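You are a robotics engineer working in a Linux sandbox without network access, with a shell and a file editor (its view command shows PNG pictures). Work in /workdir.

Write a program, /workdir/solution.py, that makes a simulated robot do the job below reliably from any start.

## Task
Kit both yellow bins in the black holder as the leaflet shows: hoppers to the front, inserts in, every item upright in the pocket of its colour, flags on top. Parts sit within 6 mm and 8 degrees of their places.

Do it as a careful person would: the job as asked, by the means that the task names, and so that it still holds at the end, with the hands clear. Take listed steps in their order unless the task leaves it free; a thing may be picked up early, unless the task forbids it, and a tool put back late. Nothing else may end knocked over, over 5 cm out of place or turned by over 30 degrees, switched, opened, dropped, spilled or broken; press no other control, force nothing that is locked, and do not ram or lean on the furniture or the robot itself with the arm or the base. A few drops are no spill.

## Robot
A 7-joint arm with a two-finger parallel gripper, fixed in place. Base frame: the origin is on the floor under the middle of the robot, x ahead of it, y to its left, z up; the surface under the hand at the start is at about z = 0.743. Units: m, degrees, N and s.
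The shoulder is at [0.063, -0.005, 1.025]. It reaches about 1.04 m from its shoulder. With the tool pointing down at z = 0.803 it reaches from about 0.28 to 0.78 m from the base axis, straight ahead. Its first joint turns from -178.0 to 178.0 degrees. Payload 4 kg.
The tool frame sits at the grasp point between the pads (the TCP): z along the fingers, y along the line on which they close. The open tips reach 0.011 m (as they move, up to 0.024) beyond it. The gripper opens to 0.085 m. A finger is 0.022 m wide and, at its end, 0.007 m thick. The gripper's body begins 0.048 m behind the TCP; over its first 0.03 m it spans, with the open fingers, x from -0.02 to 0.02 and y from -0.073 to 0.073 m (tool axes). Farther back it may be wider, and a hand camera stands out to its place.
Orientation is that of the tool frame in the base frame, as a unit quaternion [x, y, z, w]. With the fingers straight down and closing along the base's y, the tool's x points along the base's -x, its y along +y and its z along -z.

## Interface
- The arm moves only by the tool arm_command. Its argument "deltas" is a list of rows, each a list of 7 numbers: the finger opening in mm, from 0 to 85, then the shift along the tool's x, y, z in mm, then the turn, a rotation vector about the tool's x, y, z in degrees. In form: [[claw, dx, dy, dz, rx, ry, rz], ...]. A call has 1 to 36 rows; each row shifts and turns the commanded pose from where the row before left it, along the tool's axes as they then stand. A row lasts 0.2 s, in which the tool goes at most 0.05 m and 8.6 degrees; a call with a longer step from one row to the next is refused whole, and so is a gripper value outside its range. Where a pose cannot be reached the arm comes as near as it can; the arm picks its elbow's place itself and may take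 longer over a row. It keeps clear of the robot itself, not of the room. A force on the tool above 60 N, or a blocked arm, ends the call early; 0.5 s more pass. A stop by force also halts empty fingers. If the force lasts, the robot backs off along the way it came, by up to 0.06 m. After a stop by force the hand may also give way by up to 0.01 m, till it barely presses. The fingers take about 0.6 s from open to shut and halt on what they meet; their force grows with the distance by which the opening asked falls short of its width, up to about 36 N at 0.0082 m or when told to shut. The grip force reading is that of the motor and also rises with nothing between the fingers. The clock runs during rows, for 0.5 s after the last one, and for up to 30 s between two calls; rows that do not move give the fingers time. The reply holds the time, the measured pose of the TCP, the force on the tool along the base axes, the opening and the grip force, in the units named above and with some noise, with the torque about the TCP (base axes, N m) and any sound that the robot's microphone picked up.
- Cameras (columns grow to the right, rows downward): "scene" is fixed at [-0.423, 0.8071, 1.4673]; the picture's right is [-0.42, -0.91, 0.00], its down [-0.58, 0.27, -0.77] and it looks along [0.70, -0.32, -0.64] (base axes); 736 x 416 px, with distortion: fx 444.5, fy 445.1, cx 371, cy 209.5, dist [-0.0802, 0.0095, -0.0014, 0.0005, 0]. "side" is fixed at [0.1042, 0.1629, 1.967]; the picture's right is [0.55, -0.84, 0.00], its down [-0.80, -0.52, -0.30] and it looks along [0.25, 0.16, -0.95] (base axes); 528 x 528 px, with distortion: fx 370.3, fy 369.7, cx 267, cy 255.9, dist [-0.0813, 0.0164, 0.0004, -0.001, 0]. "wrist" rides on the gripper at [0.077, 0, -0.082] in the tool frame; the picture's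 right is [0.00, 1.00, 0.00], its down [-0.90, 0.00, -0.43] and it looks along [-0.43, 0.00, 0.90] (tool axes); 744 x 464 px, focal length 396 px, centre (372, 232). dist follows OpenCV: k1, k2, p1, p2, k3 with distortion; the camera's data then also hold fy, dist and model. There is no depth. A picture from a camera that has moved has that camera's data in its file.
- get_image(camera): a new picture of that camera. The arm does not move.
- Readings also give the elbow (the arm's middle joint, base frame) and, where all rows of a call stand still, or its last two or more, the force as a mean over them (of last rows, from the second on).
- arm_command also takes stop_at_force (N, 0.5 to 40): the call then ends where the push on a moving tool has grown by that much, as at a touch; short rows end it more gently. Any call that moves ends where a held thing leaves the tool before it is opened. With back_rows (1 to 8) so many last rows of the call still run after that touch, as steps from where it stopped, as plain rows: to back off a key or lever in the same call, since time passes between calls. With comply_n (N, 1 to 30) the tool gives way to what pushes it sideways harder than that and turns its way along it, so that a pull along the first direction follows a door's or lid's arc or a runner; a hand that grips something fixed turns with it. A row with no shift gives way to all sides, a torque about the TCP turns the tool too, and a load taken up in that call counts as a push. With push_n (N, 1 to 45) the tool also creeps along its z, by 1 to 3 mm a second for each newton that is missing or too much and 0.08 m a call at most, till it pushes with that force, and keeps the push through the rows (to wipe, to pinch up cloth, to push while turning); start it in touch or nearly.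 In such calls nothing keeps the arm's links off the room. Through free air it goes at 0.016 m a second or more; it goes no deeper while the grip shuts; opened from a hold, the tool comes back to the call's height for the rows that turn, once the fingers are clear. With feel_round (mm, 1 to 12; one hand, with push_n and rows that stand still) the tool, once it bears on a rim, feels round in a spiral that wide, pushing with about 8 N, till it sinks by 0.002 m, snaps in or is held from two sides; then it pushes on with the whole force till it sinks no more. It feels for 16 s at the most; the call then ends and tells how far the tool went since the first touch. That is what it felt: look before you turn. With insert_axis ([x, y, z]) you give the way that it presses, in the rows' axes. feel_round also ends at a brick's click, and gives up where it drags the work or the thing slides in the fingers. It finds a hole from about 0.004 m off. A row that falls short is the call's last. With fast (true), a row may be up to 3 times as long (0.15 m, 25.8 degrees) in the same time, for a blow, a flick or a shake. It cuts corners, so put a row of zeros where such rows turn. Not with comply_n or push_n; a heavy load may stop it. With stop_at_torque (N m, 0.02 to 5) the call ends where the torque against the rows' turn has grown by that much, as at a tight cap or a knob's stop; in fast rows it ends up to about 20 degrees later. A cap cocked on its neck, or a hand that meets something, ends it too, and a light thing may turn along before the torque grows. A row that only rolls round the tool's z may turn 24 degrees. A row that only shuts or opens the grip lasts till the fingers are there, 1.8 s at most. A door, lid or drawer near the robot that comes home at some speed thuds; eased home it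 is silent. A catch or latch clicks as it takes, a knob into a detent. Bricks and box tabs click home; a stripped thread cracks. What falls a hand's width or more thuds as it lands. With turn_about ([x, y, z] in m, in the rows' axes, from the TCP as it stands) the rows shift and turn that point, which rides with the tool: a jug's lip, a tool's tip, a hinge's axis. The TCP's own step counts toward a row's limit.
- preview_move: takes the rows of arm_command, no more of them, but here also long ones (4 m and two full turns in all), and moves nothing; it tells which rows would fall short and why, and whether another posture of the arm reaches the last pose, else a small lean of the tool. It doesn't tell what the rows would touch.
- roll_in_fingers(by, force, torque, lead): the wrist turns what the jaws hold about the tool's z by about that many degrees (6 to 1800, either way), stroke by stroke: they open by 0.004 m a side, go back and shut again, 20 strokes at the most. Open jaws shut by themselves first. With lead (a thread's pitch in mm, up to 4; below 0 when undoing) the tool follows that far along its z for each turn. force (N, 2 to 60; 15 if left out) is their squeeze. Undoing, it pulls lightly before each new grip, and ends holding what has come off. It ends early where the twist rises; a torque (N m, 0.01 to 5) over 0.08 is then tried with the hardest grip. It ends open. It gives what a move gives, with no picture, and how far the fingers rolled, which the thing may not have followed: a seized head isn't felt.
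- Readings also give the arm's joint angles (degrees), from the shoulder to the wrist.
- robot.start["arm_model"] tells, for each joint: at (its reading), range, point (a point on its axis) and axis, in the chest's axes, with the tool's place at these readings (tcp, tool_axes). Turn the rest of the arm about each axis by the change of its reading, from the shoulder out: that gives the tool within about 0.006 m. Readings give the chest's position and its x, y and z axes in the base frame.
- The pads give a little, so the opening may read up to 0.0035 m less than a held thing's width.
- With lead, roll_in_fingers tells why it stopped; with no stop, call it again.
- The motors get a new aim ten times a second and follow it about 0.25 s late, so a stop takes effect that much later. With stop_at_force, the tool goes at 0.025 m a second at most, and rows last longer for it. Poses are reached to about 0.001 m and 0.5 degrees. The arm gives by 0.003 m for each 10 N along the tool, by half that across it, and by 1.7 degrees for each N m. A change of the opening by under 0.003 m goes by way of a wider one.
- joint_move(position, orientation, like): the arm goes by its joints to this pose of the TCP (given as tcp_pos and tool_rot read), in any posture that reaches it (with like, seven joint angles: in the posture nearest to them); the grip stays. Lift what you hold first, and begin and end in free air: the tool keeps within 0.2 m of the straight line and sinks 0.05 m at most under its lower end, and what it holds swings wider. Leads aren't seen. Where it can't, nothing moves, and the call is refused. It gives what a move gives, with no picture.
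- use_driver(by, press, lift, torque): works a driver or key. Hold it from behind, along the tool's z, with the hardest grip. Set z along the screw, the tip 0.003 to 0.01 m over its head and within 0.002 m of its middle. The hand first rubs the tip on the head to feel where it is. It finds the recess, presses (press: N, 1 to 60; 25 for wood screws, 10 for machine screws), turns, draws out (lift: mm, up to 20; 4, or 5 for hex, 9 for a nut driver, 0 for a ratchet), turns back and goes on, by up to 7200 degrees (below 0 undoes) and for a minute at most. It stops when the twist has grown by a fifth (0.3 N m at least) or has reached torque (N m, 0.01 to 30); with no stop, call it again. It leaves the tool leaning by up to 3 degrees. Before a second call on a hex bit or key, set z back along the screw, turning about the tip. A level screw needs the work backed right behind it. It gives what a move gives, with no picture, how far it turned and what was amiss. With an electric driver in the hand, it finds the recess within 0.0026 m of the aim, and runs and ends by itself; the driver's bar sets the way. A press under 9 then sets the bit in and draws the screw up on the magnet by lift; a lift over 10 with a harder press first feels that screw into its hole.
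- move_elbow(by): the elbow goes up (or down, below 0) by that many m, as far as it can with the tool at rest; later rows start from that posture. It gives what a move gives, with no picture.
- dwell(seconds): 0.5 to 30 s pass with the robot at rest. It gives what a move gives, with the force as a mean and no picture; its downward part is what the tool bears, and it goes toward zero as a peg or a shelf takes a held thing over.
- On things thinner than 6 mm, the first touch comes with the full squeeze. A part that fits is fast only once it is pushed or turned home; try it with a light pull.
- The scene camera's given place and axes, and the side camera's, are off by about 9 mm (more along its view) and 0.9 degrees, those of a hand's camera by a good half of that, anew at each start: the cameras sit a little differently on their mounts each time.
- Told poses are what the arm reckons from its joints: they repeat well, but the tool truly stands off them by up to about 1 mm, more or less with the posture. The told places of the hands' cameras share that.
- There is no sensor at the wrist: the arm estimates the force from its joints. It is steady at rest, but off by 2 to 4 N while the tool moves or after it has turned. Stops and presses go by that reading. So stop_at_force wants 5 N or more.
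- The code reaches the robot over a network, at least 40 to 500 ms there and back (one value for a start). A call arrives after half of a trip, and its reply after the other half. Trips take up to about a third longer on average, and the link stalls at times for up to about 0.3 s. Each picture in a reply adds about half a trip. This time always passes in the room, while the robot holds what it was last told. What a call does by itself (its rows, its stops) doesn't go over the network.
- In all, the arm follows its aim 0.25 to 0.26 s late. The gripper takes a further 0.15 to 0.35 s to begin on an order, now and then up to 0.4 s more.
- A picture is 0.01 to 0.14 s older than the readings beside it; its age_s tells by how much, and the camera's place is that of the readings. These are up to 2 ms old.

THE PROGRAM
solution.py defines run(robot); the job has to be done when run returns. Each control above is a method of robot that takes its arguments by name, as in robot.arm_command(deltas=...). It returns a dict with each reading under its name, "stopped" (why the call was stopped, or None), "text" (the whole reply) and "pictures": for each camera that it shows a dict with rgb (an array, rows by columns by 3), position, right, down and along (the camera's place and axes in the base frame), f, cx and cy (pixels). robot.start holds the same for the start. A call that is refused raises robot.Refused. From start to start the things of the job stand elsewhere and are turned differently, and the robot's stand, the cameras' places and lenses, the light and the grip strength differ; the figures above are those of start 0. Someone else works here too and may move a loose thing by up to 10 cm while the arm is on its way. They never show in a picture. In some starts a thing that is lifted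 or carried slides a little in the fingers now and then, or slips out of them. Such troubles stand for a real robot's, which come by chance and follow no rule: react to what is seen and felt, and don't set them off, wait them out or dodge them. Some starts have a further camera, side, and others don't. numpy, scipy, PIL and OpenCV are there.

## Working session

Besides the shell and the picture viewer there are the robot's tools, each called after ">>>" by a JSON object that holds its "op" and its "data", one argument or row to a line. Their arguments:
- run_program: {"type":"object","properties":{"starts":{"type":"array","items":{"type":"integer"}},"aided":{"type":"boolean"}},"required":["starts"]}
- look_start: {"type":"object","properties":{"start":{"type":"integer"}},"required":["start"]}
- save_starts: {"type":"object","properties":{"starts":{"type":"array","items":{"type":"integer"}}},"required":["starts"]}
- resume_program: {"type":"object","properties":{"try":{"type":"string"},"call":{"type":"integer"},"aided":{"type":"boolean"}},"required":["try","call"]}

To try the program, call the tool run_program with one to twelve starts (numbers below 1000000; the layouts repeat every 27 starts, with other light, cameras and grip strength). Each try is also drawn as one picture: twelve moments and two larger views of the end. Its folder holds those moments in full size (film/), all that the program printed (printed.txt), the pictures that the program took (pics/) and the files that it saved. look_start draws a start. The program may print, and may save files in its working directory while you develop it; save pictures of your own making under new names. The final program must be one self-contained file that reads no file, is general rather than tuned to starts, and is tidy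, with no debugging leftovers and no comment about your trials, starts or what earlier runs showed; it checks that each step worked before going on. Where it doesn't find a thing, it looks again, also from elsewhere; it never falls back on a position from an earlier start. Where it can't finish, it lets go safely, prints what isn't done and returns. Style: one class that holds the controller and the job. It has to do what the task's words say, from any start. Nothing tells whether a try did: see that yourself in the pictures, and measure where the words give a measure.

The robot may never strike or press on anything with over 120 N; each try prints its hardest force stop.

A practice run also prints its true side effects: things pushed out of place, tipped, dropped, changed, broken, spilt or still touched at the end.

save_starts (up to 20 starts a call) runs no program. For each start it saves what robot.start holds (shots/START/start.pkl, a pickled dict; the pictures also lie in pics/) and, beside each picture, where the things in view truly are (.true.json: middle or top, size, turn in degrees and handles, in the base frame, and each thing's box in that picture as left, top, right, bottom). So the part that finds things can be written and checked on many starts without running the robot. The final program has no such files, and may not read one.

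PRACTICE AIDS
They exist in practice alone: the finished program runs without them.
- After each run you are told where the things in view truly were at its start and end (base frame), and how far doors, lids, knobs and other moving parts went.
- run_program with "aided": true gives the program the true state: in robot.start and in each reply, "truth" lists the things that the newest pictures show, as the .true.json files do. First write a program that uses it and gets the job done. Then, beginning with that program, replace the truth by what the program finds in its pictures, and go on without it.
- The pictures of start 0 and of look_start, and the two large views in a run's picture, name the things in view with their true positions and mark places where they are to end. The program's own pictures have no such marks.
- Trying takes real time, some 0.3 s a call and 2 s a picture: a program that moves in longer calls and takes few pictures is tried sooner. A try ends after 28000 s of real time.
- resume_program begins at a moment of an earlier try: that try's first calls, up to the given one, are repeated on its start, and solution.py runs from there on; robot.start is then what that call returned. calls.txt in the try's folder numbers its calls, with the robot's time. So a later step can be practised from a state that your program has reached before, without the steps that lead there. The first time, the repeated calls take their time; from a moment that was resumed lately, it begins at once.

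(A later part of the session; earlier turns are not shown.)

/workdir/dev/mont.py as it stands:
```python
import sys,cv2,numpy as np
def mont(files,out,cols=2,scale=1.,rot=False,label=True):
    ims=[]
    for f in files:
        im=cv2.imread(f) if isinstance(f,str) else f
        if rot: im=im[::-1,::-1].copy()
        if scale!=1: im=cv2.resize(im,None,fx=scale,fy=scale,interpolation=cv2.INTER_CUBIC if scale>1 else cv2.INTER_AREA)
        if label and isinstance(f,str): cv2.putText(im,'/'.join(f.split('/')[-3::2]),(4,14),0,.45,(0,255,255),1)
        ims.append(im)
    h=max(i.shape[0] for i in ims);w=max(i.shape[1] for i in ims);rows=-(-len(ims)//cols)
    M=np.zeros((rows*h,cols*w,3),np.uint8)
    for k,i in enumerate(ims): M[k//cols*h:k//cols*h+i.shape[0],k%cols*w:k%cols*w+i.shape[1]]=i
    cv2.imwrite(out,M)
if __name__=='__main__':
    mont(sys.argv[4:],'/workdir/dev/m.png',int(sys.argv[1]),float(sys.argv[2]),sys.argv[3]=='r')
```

View /workdir/dev/m1.png

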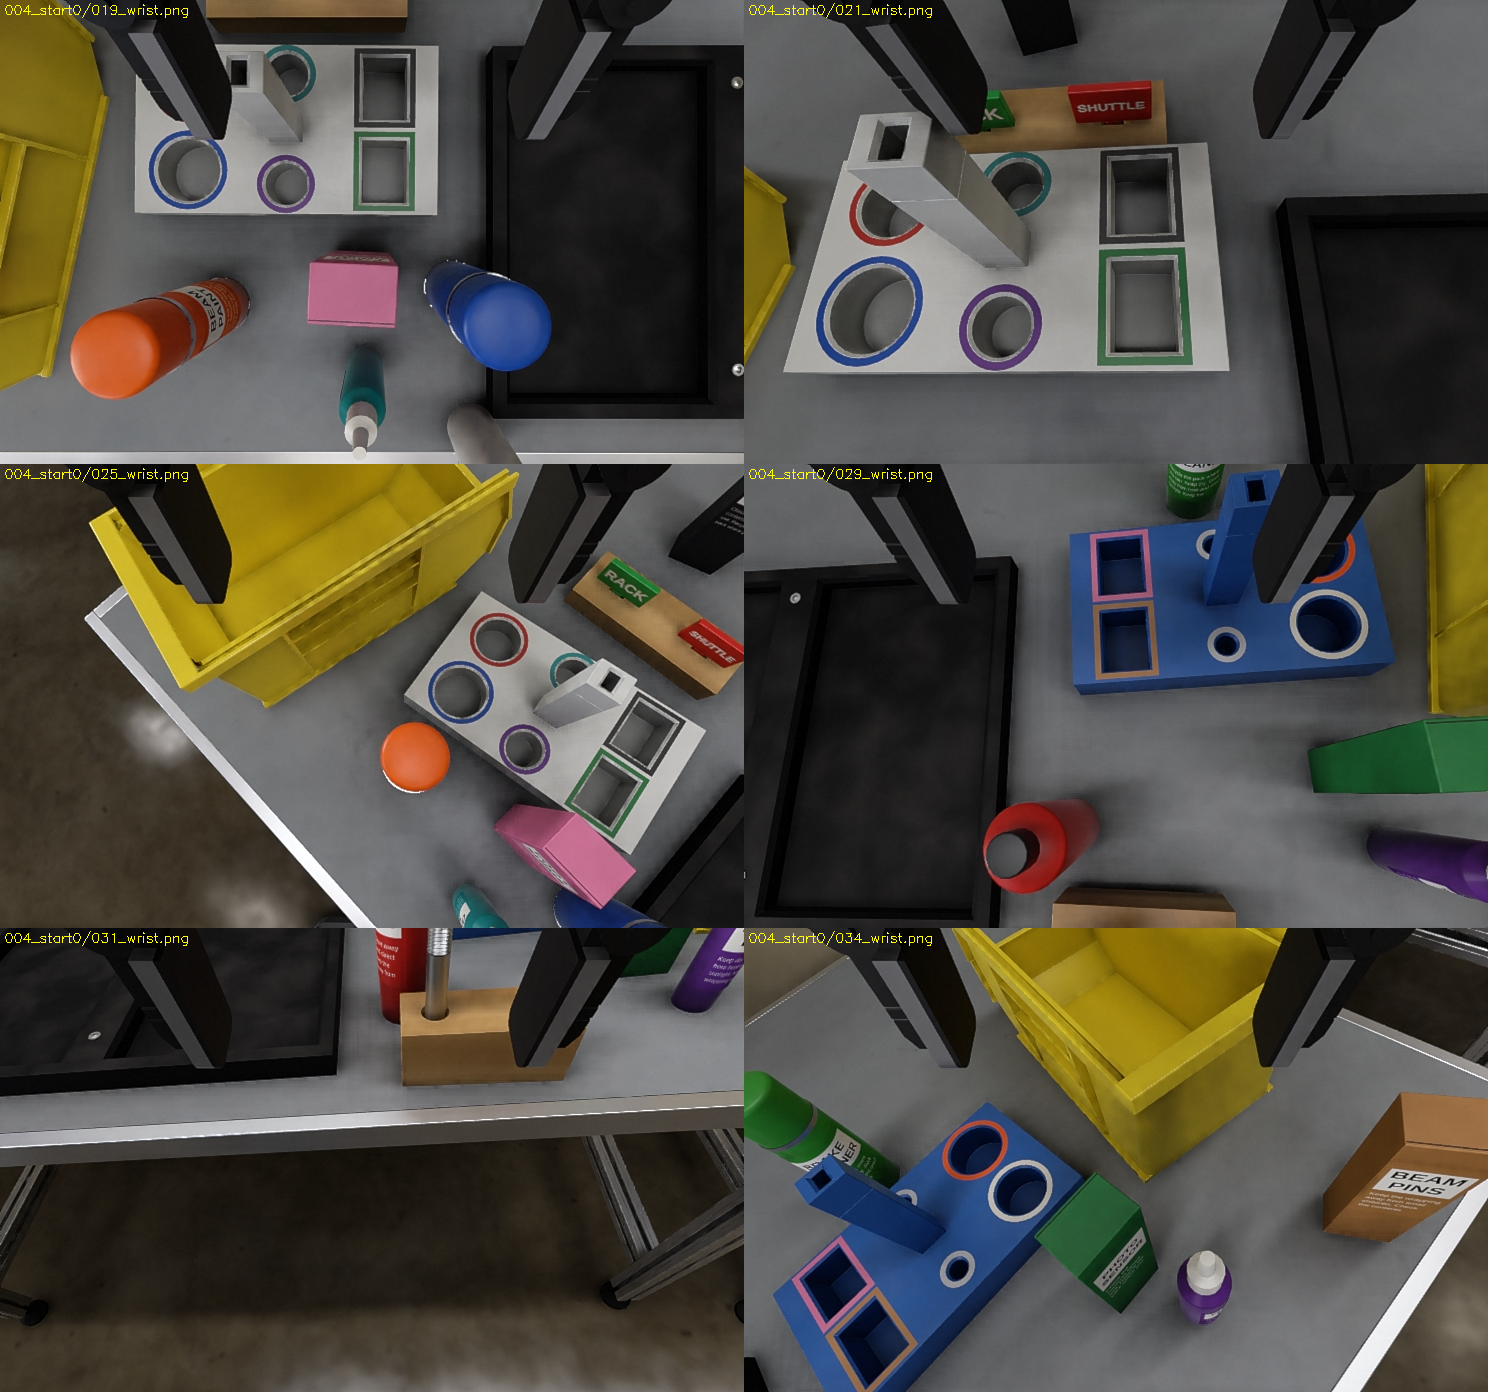

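View /workdir/dev/m.png

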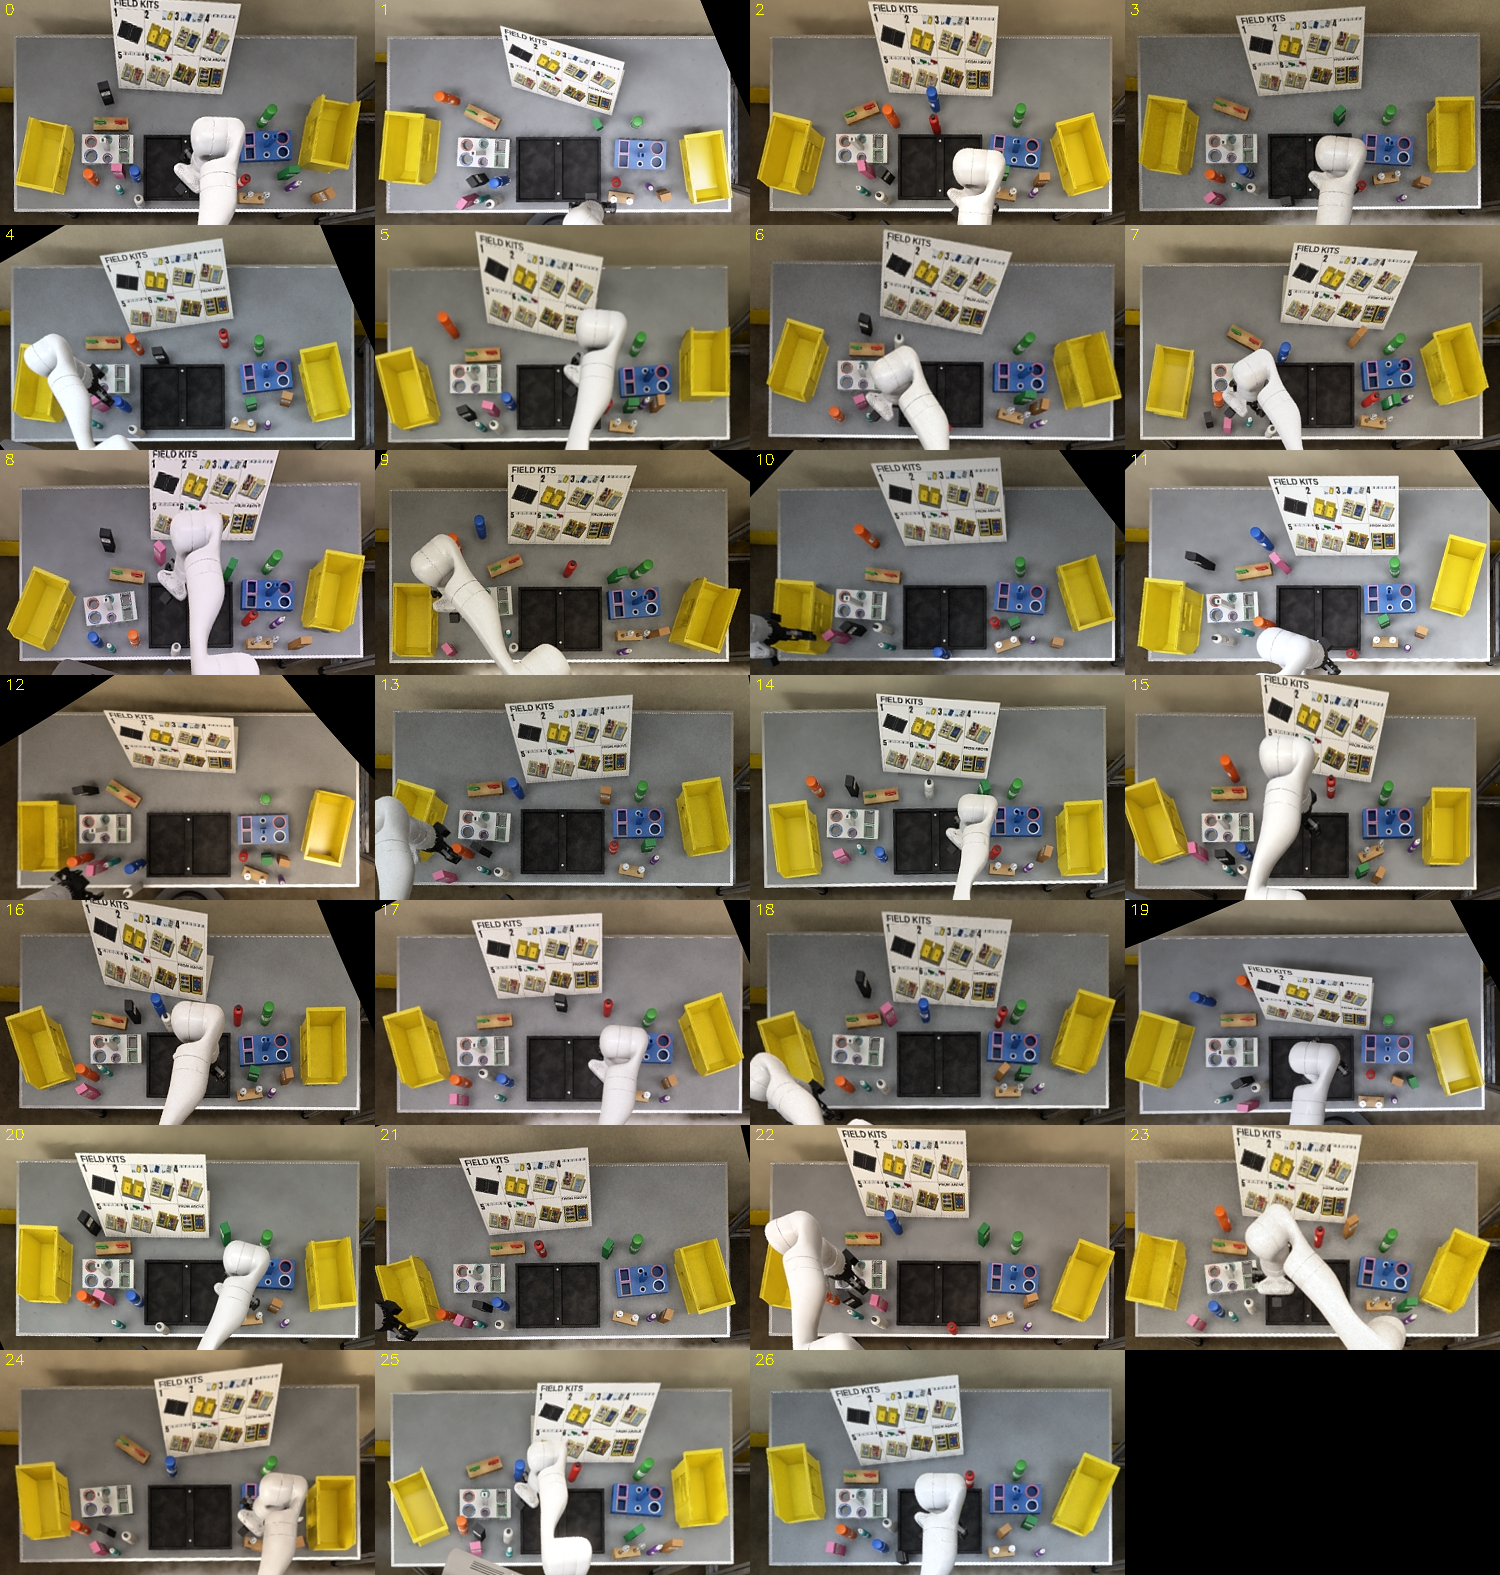

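```bash
cd /workdir
cat > dev/base.py <<'E'
import numpy as np, pickle, time
from scipy.spatial.transform import Rotation as Rot
FLIP=np.diag([1.,-1,-1]); UP=np.array([0,0,1.])
def rot(ax,deg): return Rot.from_euler(ax,deg,degrees=True).as_matrix()
def frame(p=(0,0,0),R=np.eye(3)):
    T=np.eye(4);T[:3,:3]=R;T[:3,3]=p;return T
def tool(yaw,tilt=0): return rot('z',yaw)@rot('y',-tilt)@FLIP
def wrap(a): return (a+180)%360-180
SH=np.array([.06,0,1.025]);L1,L2,L3=.4208,.3143,.3095
def posture(T):
    z=T[:3,2];W=T[:3,3]-L3*z-SH;d=np.linalg.norm(W);r=np.hypot(*W[:2]);u=np.array([W[0]/r,W[1]/r,0])
    a=np.arctan2(W[2],r)+np.arccos(np.clip((L1**2+d*d-L2**2)/(2*L1*d),-1,1))
    f=W-L1*(np.cos(a)*u+np.sin(a)*UP);f/=np.linalg.norm(f);h=np.cross(f,z)
    return d,np.degrees(np.arccos(f@z)),np.degrees(np.arctan2(h@T[:3,0],-h@T[:3,1]))
def ok(T):
    d,b,t=posture(T);return .27<d<.72 and 12<b<113 and abs(t)<168
def split(T):
    q=Rot.from_matrix(T[:3,:3]@FLIP).as_quat();yaw=np.degrees(2*np.arctan2(q[2],q[3]))
    w=T[:3,3]-L3*T[:3,2]-SH;az=np.degrees(np.arctan2(w[1],w[0]))+posture(T)[2];yaw=az+wrap(yaw-az)
    return np.r_[T[:3,3],yaw,Rot.from_matrix(rot('z',-yaw)@T[:3,:3]@FLIP).as_rotvec(degrees=True)[:2]]
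def join(v): return frame(v[:3],rot('z',v[3])@Rot.from_rotvec([v[4],v[5],0],degrees=True).as_matrix()@FLIP)
class B:
    def __init__(s,robot):
        s.r=robot; s.take(robot.start); s.gap=85.; s.views=[]; s.truth=robot.start.get('truth')
    def take(s,o):
        s.o=o; s.T=frame(o['tcp_pos'],Rot.from_quat(o['tool_rot']).as_matrix()); return o
    def go(s,*Ts,gap=None,step=.04,turn=7.,still=0,**kw):
        if gap is not None: s.gap=gap
        path=[s.T]
        for T in Ts:
            a,b=split(path[-1]),split(T);n=int(max(np.linalg.norm((b-a)[:3])/step,np.linalg.norm((b-a)[3:])/turn))+1
            path+=[join(a+(b-a)*(i+1)/n) for i in range(n)]
        rows=[]
        for A,C in zip(path,path[1:]):
            D=np.linalg.inv(A)@C;rows.append([float(s.gap),*(D[:3,3]*1000).tolist(),*Rot.from_matrix(D[:3,:3]).as_rotvec(degrees=True).tolist()])
        rows+=[[float(s.gap),0,0,0,0,0,0]]*still
        for i in range(0,len(rows),36):
            o=s.take(s.r.arm_command(deltas=rows[i:i+36],**kw))
            if o['stopped']: print('STOP',o['stopped']);break
        T=path[-1]
        print('t',o['time'],'err',np.round((s.T-T)[:3,3]*1000,1),np.round(Rot.from_matrix(s.T[:3,:3]@T[:3,:3].T).as_rotvec(degrees=True),1),'F',o['wrist_force'],'M',o['moment'],'gap',o['finger_gap'],o['grasp_force'],'q',np.round(o['joint angles']).astype(int),np.round(posture(s.T),2))
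        return o
    def pic(s,tag='',cam='wrist'):
        o=s.r.get_image(camera=cam);v=dict(o['pictures'][cam]);v['T']=s.T;v['tag']=tag;v['gap']=s.o['finger_gap'];v['truth']=o.get('truth');v['q']=s.o['joint angles'];s.views.append(v);return v
    def look(s,target,dist,yaw,tilt=0,tag=''):
        R=tool(yaw,tilt);T=frame(np.array(target)-R@(np.array([-.43,0,.9028])*dist+[.077,0,-.082]),R)
        if not ok(T) or T[2,3]<.9: print('skip',tag,np.round(posture(T),2),T[2,3]);return
        s.go(T,still=1);return s.pic(tag)
    def save(s): pickle.dump(s.views,open('views.pkl','wb'))
E
cat dev/base.py - > solution.py <<'E'
def run(robot):
    t0=time.time()
    b=B(robot); tr=b.truth
    print(type(tr))
    tr=tr['things'] if isinstance(tr,dict) else tr
    P=[np.array(t['centre']) for t in tr]
    m=(P[0]+P[9])/2; m[2]=.76; hd=45 if tr[0]['yaw']>20 else 0
    f=rot('z',hd)[:,0]; l=rot('z',hd)[:,1]
    for k in (.45,.15,-.15,-.45): b.look(m+k*l-.04*f,.5,hd,25,'survey')
    H=m-.075*f
    for y,t in((0,25),(90,10),(-90,10),(0,-15)): b.look(H,.32,hd+y,t,'holder')
    for i,n in((0,'white'),(9,'blue')):
        for y,t in((0,25),(90,20),(-90,20),(0,-5)): b.look(P[i]-[0,0,.02],.25,hd+y,t,n)
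    A=(P[13]+P[14])/2
    for y,t in((0,25),(0,-15),(-90,0),(-150,-10),(120,-10)): b.look(A+[0,0,.01],.22,hd+y,t,'anchor')
    for y,t in((0,25),(0,-15),(90,0),(150,-10),(-120,-10)): b.look(P[5]+[0,0,.02],.22,hd+y,t,'teal')
    for y,t in((0,25),(0,10),(90,10),(-90,10),(160,-10)): b.look(P[8]+.03*l,.25,hd+y,t,'flag')
    for i,sg in((1,1),(10,-1)):
        b.look(m,.4,hd,25,'mid')
        for y,t in((0,25),(45,25),(90,25),(0,10),(45,5),(180,0),(-90,0),(45,55),(0,60),(180,-25)): b.look(P[i],.32,hd+sg*y,t,'bin%d'%i)
    b.save(); print(time.time()-t0)
E
```

```text
(no output)
```

>>> {"op": "run_program", "data": {
  "starts": [9],
  "aided": true
}}

```text
start 9: the program ran to its end; ended at 221 s after 104 calls; force stops 0; side effects: none; picture: runs/005_start9/film.png
truly, at the start (base frame, m): pocket insert middle [0.497, 0.249, 0.802], turned 4.0 degrees; kit bin middle [0.411, 0.517, 0.803], turned 89.0 degrees; chain spray can middle [0.78, 0.268, 0.804], turned 105.0 degrees; grease cartridge middle [0.618, -0.08, 0.806], turned 15.0 degrees; threadlocker bottle middle [0.294, -0.295, 0.801], turned -93.0 degrees; oil bottle middle [0.367, 0.162, 0.801], turned -72.0 degrees; sensor carton middle [0.592, -0.267, 0.799], turned -79.0 degrees; fuse carton middle [0.389, 0.225, 0.799], turned -73.0 degrees; kit flag middle [0.663, 0.137, 0.767], turned -67.0 degrees; pocket insert middle [0.491, -0.348, 0.802], turned 4.0 degrees; kit bin middle [0.43, -0.599, 0.803], turned -109.0 degrees; safety pin carton middle [0.366, -0.423, 0.799], turned -76.0 degrees; shim carton middle [0.303, 0.391, 0.799], turned -144.0 degrees; floor anchor middle [0.359, -0.295, 0.811], turned -90.0 degrees; floor anchor middle [0.36, -0.355, 0.811],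 turned -87.0 degrees; resin cartridge middle [0.308, 0.142, 0.806], turned -40.0 degrees
truly, at the end (base frame, m): pocket insert middle [0.497, 0.249, 0.802], turned 4.0 degrees; kit bin middle [0.411, 0.517, 0.803], turned 89.0 degrees; chain spray can middle [0.78, 0.268, 0.804], turned 105.0 degrees; grease cartridge middle [0.618, -0.08, 0.806], turned 15.0 degrees; threadlocker bottle middle [0.294, -0.295, 0.801], turned -93.0 degrees; oil bottle middle [0.367, 0.162, 0.801], turned -72.0 degrees; sensor carton middle [0.592, -0.267, 0.799], turned -79.0 degrees; fuse carton middle [0.389, 0.225, 0.799], turned -73.0 degrees; kit flag middle [0.663, 0.137, 0.767], turned -67.0 degrees; pocket insert middle [0.491, -0.348, 0.802], turned 4.0 degrees; kit bin middle [0.43, -0.599, 0.803], turned -109.0 degrees; safety pin carton middle [0.366, -0.423, 0.799], turned -76.0 degrees; shim carton middle [0.303, 0.391, 0.799], turned -144.0 degrees; floor anchor middle [0.359, -0.295, 0.811], turned -90.0 degrees; floor anchor middle [0.36, -0.355, 0.811], turned -87.0 degrees; resin cartridge middle [0.308, 0.142, 0.806], turned -40.0 degrees
0.59] gap 0.0852 0.1 q [ 45  49 -39  46  38  89 -72] [  0.68  83.81 -58.95]
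t 154.4 err [ 0.5  0.1 -0.2] [-0.   0.2 -0.2] F [-2.0, -0.7, 0.3] M [0.35, -0.57, -0.52] gap 0.0852 0.1 q [ 45  56 -48  31  41  96 -23] [  0.71  91.51 -10.62]
t 159.5 err [-0.2 -0.8 -0.4] [-0.  -0.3  0.2] F [-0.2, 1.1, -0.1] M [-0.14, -0.01, 0.0] gap 0.0852 0.1 q [ 38  55 -71  51  52  98  94] [  0.66  85.8  119.39]
t 169.0 err [0.2 0.2 0.2] [ 0.2  0.1 -0. ] F [-2.6, 0.0, -0.5] M [0.04, -0.52, -0.42] gap 0.0852 0.0 q [  44   40  -19   57   12   84 -150] [   0.65   83.64 -142.3 ]
t 174.5 err [-0.2 -0.7  0.3] [-0.4  0.1 -0.1] F [-3.1, 1.1, 0.3] M [-0.12, -0.63, -0.74] gap 0.0852 0.1 q [  47   18  -31  137  126   41 -145] [   0.28   32.54 -156.53]
t 177.1 err [-0.3  0.5  0.4] [-0.1  0.3  0.1] F [-0.5, 0.8, 1.3] M [-0.17, -0.12, -0.55] gap 0.0852 0.1 q [  84   46  -22   88   73   86 -136] [   0.53   74.7  -130.99]
t 184.1 err [0.4 0.1 0.3] [ 0.3 -0.4 -0.2] F [-2.2, 0.9, 0.2] M [-0.12, -0.33, -0.18] gap 0.0852 0.1 q [ 49  51 -68  79  70  92  62] [ 0.57 64.47 86.17]
t 190.6 err [0.6 0.3 0.5] [-0.1  0.2  0.1] F [-1.0, -1.1, 0.2] M [0.2, -0.34, -0.37] gap 0.0852 0.2 q [-97  12 -98 112  16  46  -7] [ 0.42 44.98 13.51]
t 194.5 err [ 0.6  0.3 -1.2] [ 0.   0.  -0.1] F [-2.3, 0.4, 1.4] M [0.0, -0.45, -0.55] gap 0.0852 0.0 q [-88  62 -71  40  39  84  49] [ 0.69 81.42 72.71]
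t 197.0 err [-0.3 -0.5  0.7] [-0.  -0.1  0.3] F [-3.2, 1.1, 0.8] M [-0.02, -0.64, -0.45] gap 0.0852 0.1 q [-88  46 -57  67  41  60  -8] [ 0.61 52.97 21.83]
t 199.5 err [ 0.4  0.4 -0.3] [0.2 0.2 0. ] F [-1.6, 0.5, -0.2] M [-0.16, -0.36, -0.24] gap 0.0852 0.1 q [-66  43 -36  60  46  70 -60] [  0.63  61.58 -46.46]
skip bin10 [  0.75 108.14  57.17] 1.0172758644338298
skip bin10 [  0.78 107.62  12.61] 1.014390336266898
skip bin10 [   0.74  113.59 -117.32] 1.0098960000000001
t 205.7 err [-0.7  0.1  0.4] [-0.2  0.  -0.2] F [-1.4, 2.2, -0.5] M [-0.21, -0.47, -0.42] gap 0.0852 0.0 q [-66  61 -63  26  55 105 132] [  0.72  98.86 145.36]
t 211.1 err [ 0.9 -0.4 -0.5] [ 0.1 -0.2  0.1] F [-2.6, -0.6, 2.3] M [0.1, -0.25, -0.19] gap 0.0852 0.0 q [-106   31  -44  122   16  -16   14] [  0.36  29.39 147.11]
t 213.6 err [-0.3  0.3  0.3] [ 0.2 -0.  -0.3] F [-0.9, 0.3, 2.6] M [-0.33, -0.07, -0.45] gap 0.0852 0.1 q [-122   77  -81   68   18   59   74] [  0.61  77.81 120.11]
t 220.4 err [-0.4  0.3  0.3] [-0.   0.2 -0. ] F [-0.2, 0.8, -3.1] M [-0.07, -0.32, -0.01] gap 0.0852 0.0 q [-83  46  -5  58 -22  73 -95] [  0.65  73.95 -92.62]
107.64748978614807
```

```bash
cd /workdir; d=$(ls -d runs/* | tail -1); ls $d; cut -c1-200 $d/printed.txt | sed 's/F \[.*gap//' | head -60
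```

```text
calls.txt
film
film.png
pics
printed.txt
solution.py
views.pkl
<class 'list'>
t 6.2 err [-0.6  0.4  0.5] [ 0.1 -0.1 -0.1]  0.0852 0.1 q [ 78  21  29  67  10  78 -53] [  0.62  80.26 -61.46]
t 9.0 err [ 0.9 -0.6 -0.2] [-0.2  0.   0.2]  0.0852 0.0 q [ 70 -12  37 101  22  69 -37] [  0.48  65.79 -25.42]
t 11.6 err [-0.4  0.5 -0.3] [ 0.   0.  -0.1]  0.0852 0.0 q [ 69 -35  64  95  33  76  -4] [ 0.51 69.15 43.97]
t 14.3 err [-0.1 -0.7 -0.4] [ 0.1  0.  -0.1]  0.0852 0.1 q [ 90 -53  88  44  48  97  34] [ 0.69 91.02 62.37]
t 17.9 err [-0.6  0.1 -0.7] [-0.1  0.  -0. ]  0.0852 0.0 q [ 68 -24  61 135  40  37 -33] [ 0.3  29.03 23.26]
t 21.8 err [ 0.5 -0.4  0.4] [-0.   0.1  0. ]  0.0852 0.1 q [113 -55  76 108  46  83  45] [  0.45  63.07 107.68]
t 28.1 err [-0.4  0.1  0.3] [ 0.2  0.1 -0.1]  0.0852 0.1 q [ 131  -17  126  109   26   64 -106] [  0.44  60.04 -92.5 ]
t 31.9 err [-0.2  0.3 -0.4] [-0.1 -0.1  0.2]  0.0852 0.1 q [143 -53 113  75  42  95 -26] [ 0.59 83.73  4.91]
t 34.7 err [ 0.4 -0.1 -0.2] [-0.1 -0.2  0.1]  0.0852 0.1 q [175 -32 117 115  67  53 -95] [  0.41  31.8  -68.55]
t 38.3 err [ 0.9  0.1 -0.1] [ 0.   0.2 -0.1]  0.0852 0.1 q [151 -64  86  98  56  71  21] [ 0.49 52.53 88.88]
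t 42.8 err [  1.4 -16.1   1.2] [ 0.2 -0.8 65.3]  0.0852 0.0 q [ 175  -58   92   99   77   92 -118] [  0.49  48.35 -81.2 ]
t 45.1 err [-0.5  0.3 -0.4] [ 0.1  0.3 -0.2]  0.0852 0.0 q [173 -70  87  72  66 101 -68] [  0.6   73.24 -25.48]
t 49.5 err [3.6 0.1 3.2] [-0.2 -0.2 -0. ]  0.0852 0.0 q [ 89 -86  61 102  86  93 -13] [ 0.48 40.37 73.88]
t 53.2 err [0.  0.5 0.3] [-0.   0.   0.4]  0.0852 0.0 q [109 -75  85  51  61 109 103] [  0.67  93.38 139.02]
t 59.4 err [0.  0.1 0.2] [ 0.1  0.1 -0.3]  0.0852 0.0 q [ 118  -42  124   92   59   69 -101] [  0.52  51.3  -76.4 ]
t 63.2 err [ 0.1  0.2 -0.4] [-0.3  0.   0.4]  0.0852 0.0 q [118 -63 106  60  60  96   5] [ 0.64 78.56 34.2 ]
t 65.6 err [-0.3  0.6  1.3] [ 0.4 -0.1 -0.1]  0.0852 0.1 q [ 59 -62  79 117  59  61   2] [ 0.4 43.3 92.3]
t 67.8 err [ 0.4 -0.9 -0.3] [-0.1 -0.1  0. ]  0.0852 0.1 q [107 -56 106  80  54  97   0] [ 0.57 76.88 34.22]
t 71.7 err [-0.1  0.6 -0.9] [-0.2  0.2 -0.1]  0.0852 0.0 q [ 90 -39 116  96  37  69 -73] [  0.51  59.82 -41.71]
t 74.5 err [-0.3 -0.4  0.2] [ 0.1 -0.2 -0.1]  0.0852 0.2 q [  82  -32  127  101   18   58 -110] [  0.48  57.13 -83.93]
t 84.1 err [0.1 1.1 0.2] [-0.   0.1  0.2]  0.0852 0.1 q [ 85 -67  70 115  71  96  95] [  0.41  42.29 161.25]
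t 89.0 err [ 0.2 -0.1 -0.1] [ 0.2 -0.1 -0.2]  0.0852 0.1 q [ 78   0  30 138  38  31 -80] [  0.29  30.98 -79.75]
t 91.7 err [-0.3 -0.2  0.1] [-0.1 -0.1  0.5]  0.0852 0.1 q [ 34  29  21  95 -14  73  -8] [  0.51  71.79 -17.83]
t 95.4 err [0.3 0.2 0.8] [-0.1 -0.2 -0.3]  0.0852 0.1 q [ 31  14   0 112   0  54  60] [ 0.42 53.66 59.03]
t 98.3 err [-0.5  0.6 -0.1] [0.2 0.1 0.3]  0.0852 0.0 q [ 34  10  -9 121  15  48  98] [ 0.37 47.37 99.67]
t 107.9 err [ 0.3 -1.2 -0.2] [ 0.   0.1 -0.5]  0.0852 0.0 q [  51    5   37  127  -15   43 -125] [   0.35   41.97 -130.75]
t 112.5 err [-0.   0.7 -0.5] [-0.2  0.2  0.2]  0.0852 0.1 q [ 28  32  10  96   6  29 -24] [  0.5   30.18 -34.08]
t 114.2 err [-0.4 -0.3 -0.2] [ 0.1 -0.1  0.1]  0.0852 0.0 q [ 19  43   4  69   0  59 -16] [  0.61  58.72 -18.03]
t 117.9 err [0.  0.3 0.4] [ 0.1  0.2 -0.4]  0.0852 0.0 q [  1  50 -23  57   8  72  71] [ 0.65 72.36 81.52]
t 124.1 err [ 0.1 -0.2 -0.1] [ 0.  -0.2  0.4]  0.0852 0.0 q [  30   53   28   51  -13   82 -100] [   0.67   81.21 -111.03]
t 133.0 err [0.6 0.4 0.2] [-0.2  0.  -0.2]  0.0852 0.1 q [  6  43 -31  78  32  61 116] [  0.57  55.48 133.12]
t 138.9 err [ 0.5 -1.2  0.2] [ 0.1  0.  -0.1]  0.0852 0.2 q [-20  -2  -9 113  -7  45  15] [ 0.41 44.83 14.15]
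t 143.2 err [-1.4 -0.3 -1.5] [-0.1 -0.1  0.1]  0.0852 0.0 q [ 52  40 -36  67  48  79 -90] [  0.61  69.61 -77.56]
t 145.6 err [-0.   0.2  0.7] [0.  0.1 0.2]  0.0852 0.1 q [ 27  34 -54  85  46  56 -46] [  0.54  45.21 -18.92]
t 148.1 err [ 0.2 -0.4 -0.1] [ 0.1  0.3 -0.1]  0.0852 0.1 q [ 10  48 -75  78  42  62  10] [ 0.57 55.45 54.55]
t 152.0 err [-0.8  0.1 -0.3] [-0.1 -0.3 -0. ]  0.0852 0.1 q [ 45  49 -39  46  38  89 -72] [  0.68  83.81 -58.95]
t 154.4 err [ 0.5  0.1 -0.2] [-0.   0.2 -0.2]  0.0852 0.1 q [ 45  56 -48  31  41  96 -23] [  0.71  91.51 -10.62]
t 159.5 err [-0.2 -0.8 -0.4] [-0.  -0.3  0.2]  0.0852 0.1 q [ 38  55 -71  51  52  98  94] [  0.66  85.8  119.39]
t 169.0 err [0.2 0.2 0.2] [ 0.2  0.1 -0. ]  0.0852 0.0 q [  44   40  -19   57   12   84 -150] [   0.65   83.64 -142.3 ]
t 174.5 err [-0.2 -0.7  0.3] [-0.4  0.1 -0.1]  0.0852 0.1 q [  47   18  -31  137  126   41 -145] [   0.28   32.54 -156.53]
t 177.1 err [-0.3  0.5  0.4] [-0.1  0.3  0.1]  0.0852 0.1 q [  84   46  -22   88   73   86 -136] [   0.53   74.7  -130.99]
t 184.1 err [0.4 0.1 0.3] [ 0.3 -0.4 -0.2]  0.0852 0.1 q [ 49  51 -68  79  70  92  62] [ 0.57 64.47 86.17]
t 190.6 err [0.6 0.3 0.5] [-0.1  0.2  0.1]  0.0852 0.2 q [-97  12 -98 112  16  46  -7] [ 0.42 44.98 13.51]
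t 194.5 err [ 0.6  0.3 -1.2] [ 0.   0.  -0.1]  0.0852 0.0 q [-88  62 -71  40  39  84  49] [ 0.69 81.42 72.71]
t 197.0 err [-0.3 -0.5  0.7] [-0.  -0.1  0.3]  0.0852 0.1 q [-88  46 -57  67  41  60  -8] [ 0.61 52.97 21.83]
t 199.5 err [ 0.4  0.4 -0.3] [0.2 0.2 0. ]  0.0852 0.1 q [-66  43 -36  60  46  70 -60] [  0.63  61.58 -46.46]
skip bin10 [  0.75 108.14  57.17] 1.0172758644338298
skip bin10 [  0.78 107.62  12.61] 1.014390336266898
skip bin10 [   0.74  113.59 -117.32] 1.0098960000000001
t 205.7 err [-0.7  0.1  0.4] [-0.2  0.  -0.2]  0.0852 0.0 q [-66  61 -63  26  55 105 132] [  0.72  98.86 145.36]
t 211.1 err [ 0.9 -0.4 -0.5] [ 0.1 -0.2  0.1]  0.0852 0.0 q [-106   31  -44  122   16  -16   14] [  0.36  29.39 147.11]
t 213.6 err [-0.3  0.3  0.3] [ 0.2 -0.  -0.3]  0.0852 0.1 q [-122   77  -81   68   18   59   74] [  0.61  77.81 120.11]
t 220.4 err [-0.4  0.3  0.3] [-0.   0.2 -0. ]  0.0852 0.0 q [-83  46  -5  58 -22  73 -95] [  0.65  73.95 -92.62]
107.64748978614807
```

```bash
cd /workdir/dev; cat > vw.py <<'E'
import pickle,sys,cv2,numpy as np
from mont import mont
def show(V,idx,cols=3,scale=.66,out='m.png'):
    ims=[]
    for i in idx:
        im=V[i]['rgb'][:,:,::-1].copy();im=cv2.resize(im,None,fx=scale,fy=scale,interpolation=cv2.INTER_AREA if scale<1 else cv2.INTER_CUBIC);cv2.putText(im,f"{i} {V[i].get('tag','')}",(4,14),0,.5,(0,255,255),1);ims.append(im)
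    mont(ims,out,cols)
if __name__=='__main__':
    V=pickle.load(open(sys.argv[1],'rb'));show(V,eval(sys.argv[2]),int(sys.argv[3]),float(sys.argv[4]),sys.argv[5] if len(sys.argv)>5 else 'm.png')
E
python3 vw.py ../runs/005_start9/views.pkl "[0,1,2,3,4,7,17,18,20,22,24,27]" 3 .66 m1.png;python3 vw.py ../runs/005_start9/views.pkl "[32,33,34,35,37,38,39,40,41,43,44,45,46,47,48]" 3 .66
```

```text
(no output)
```

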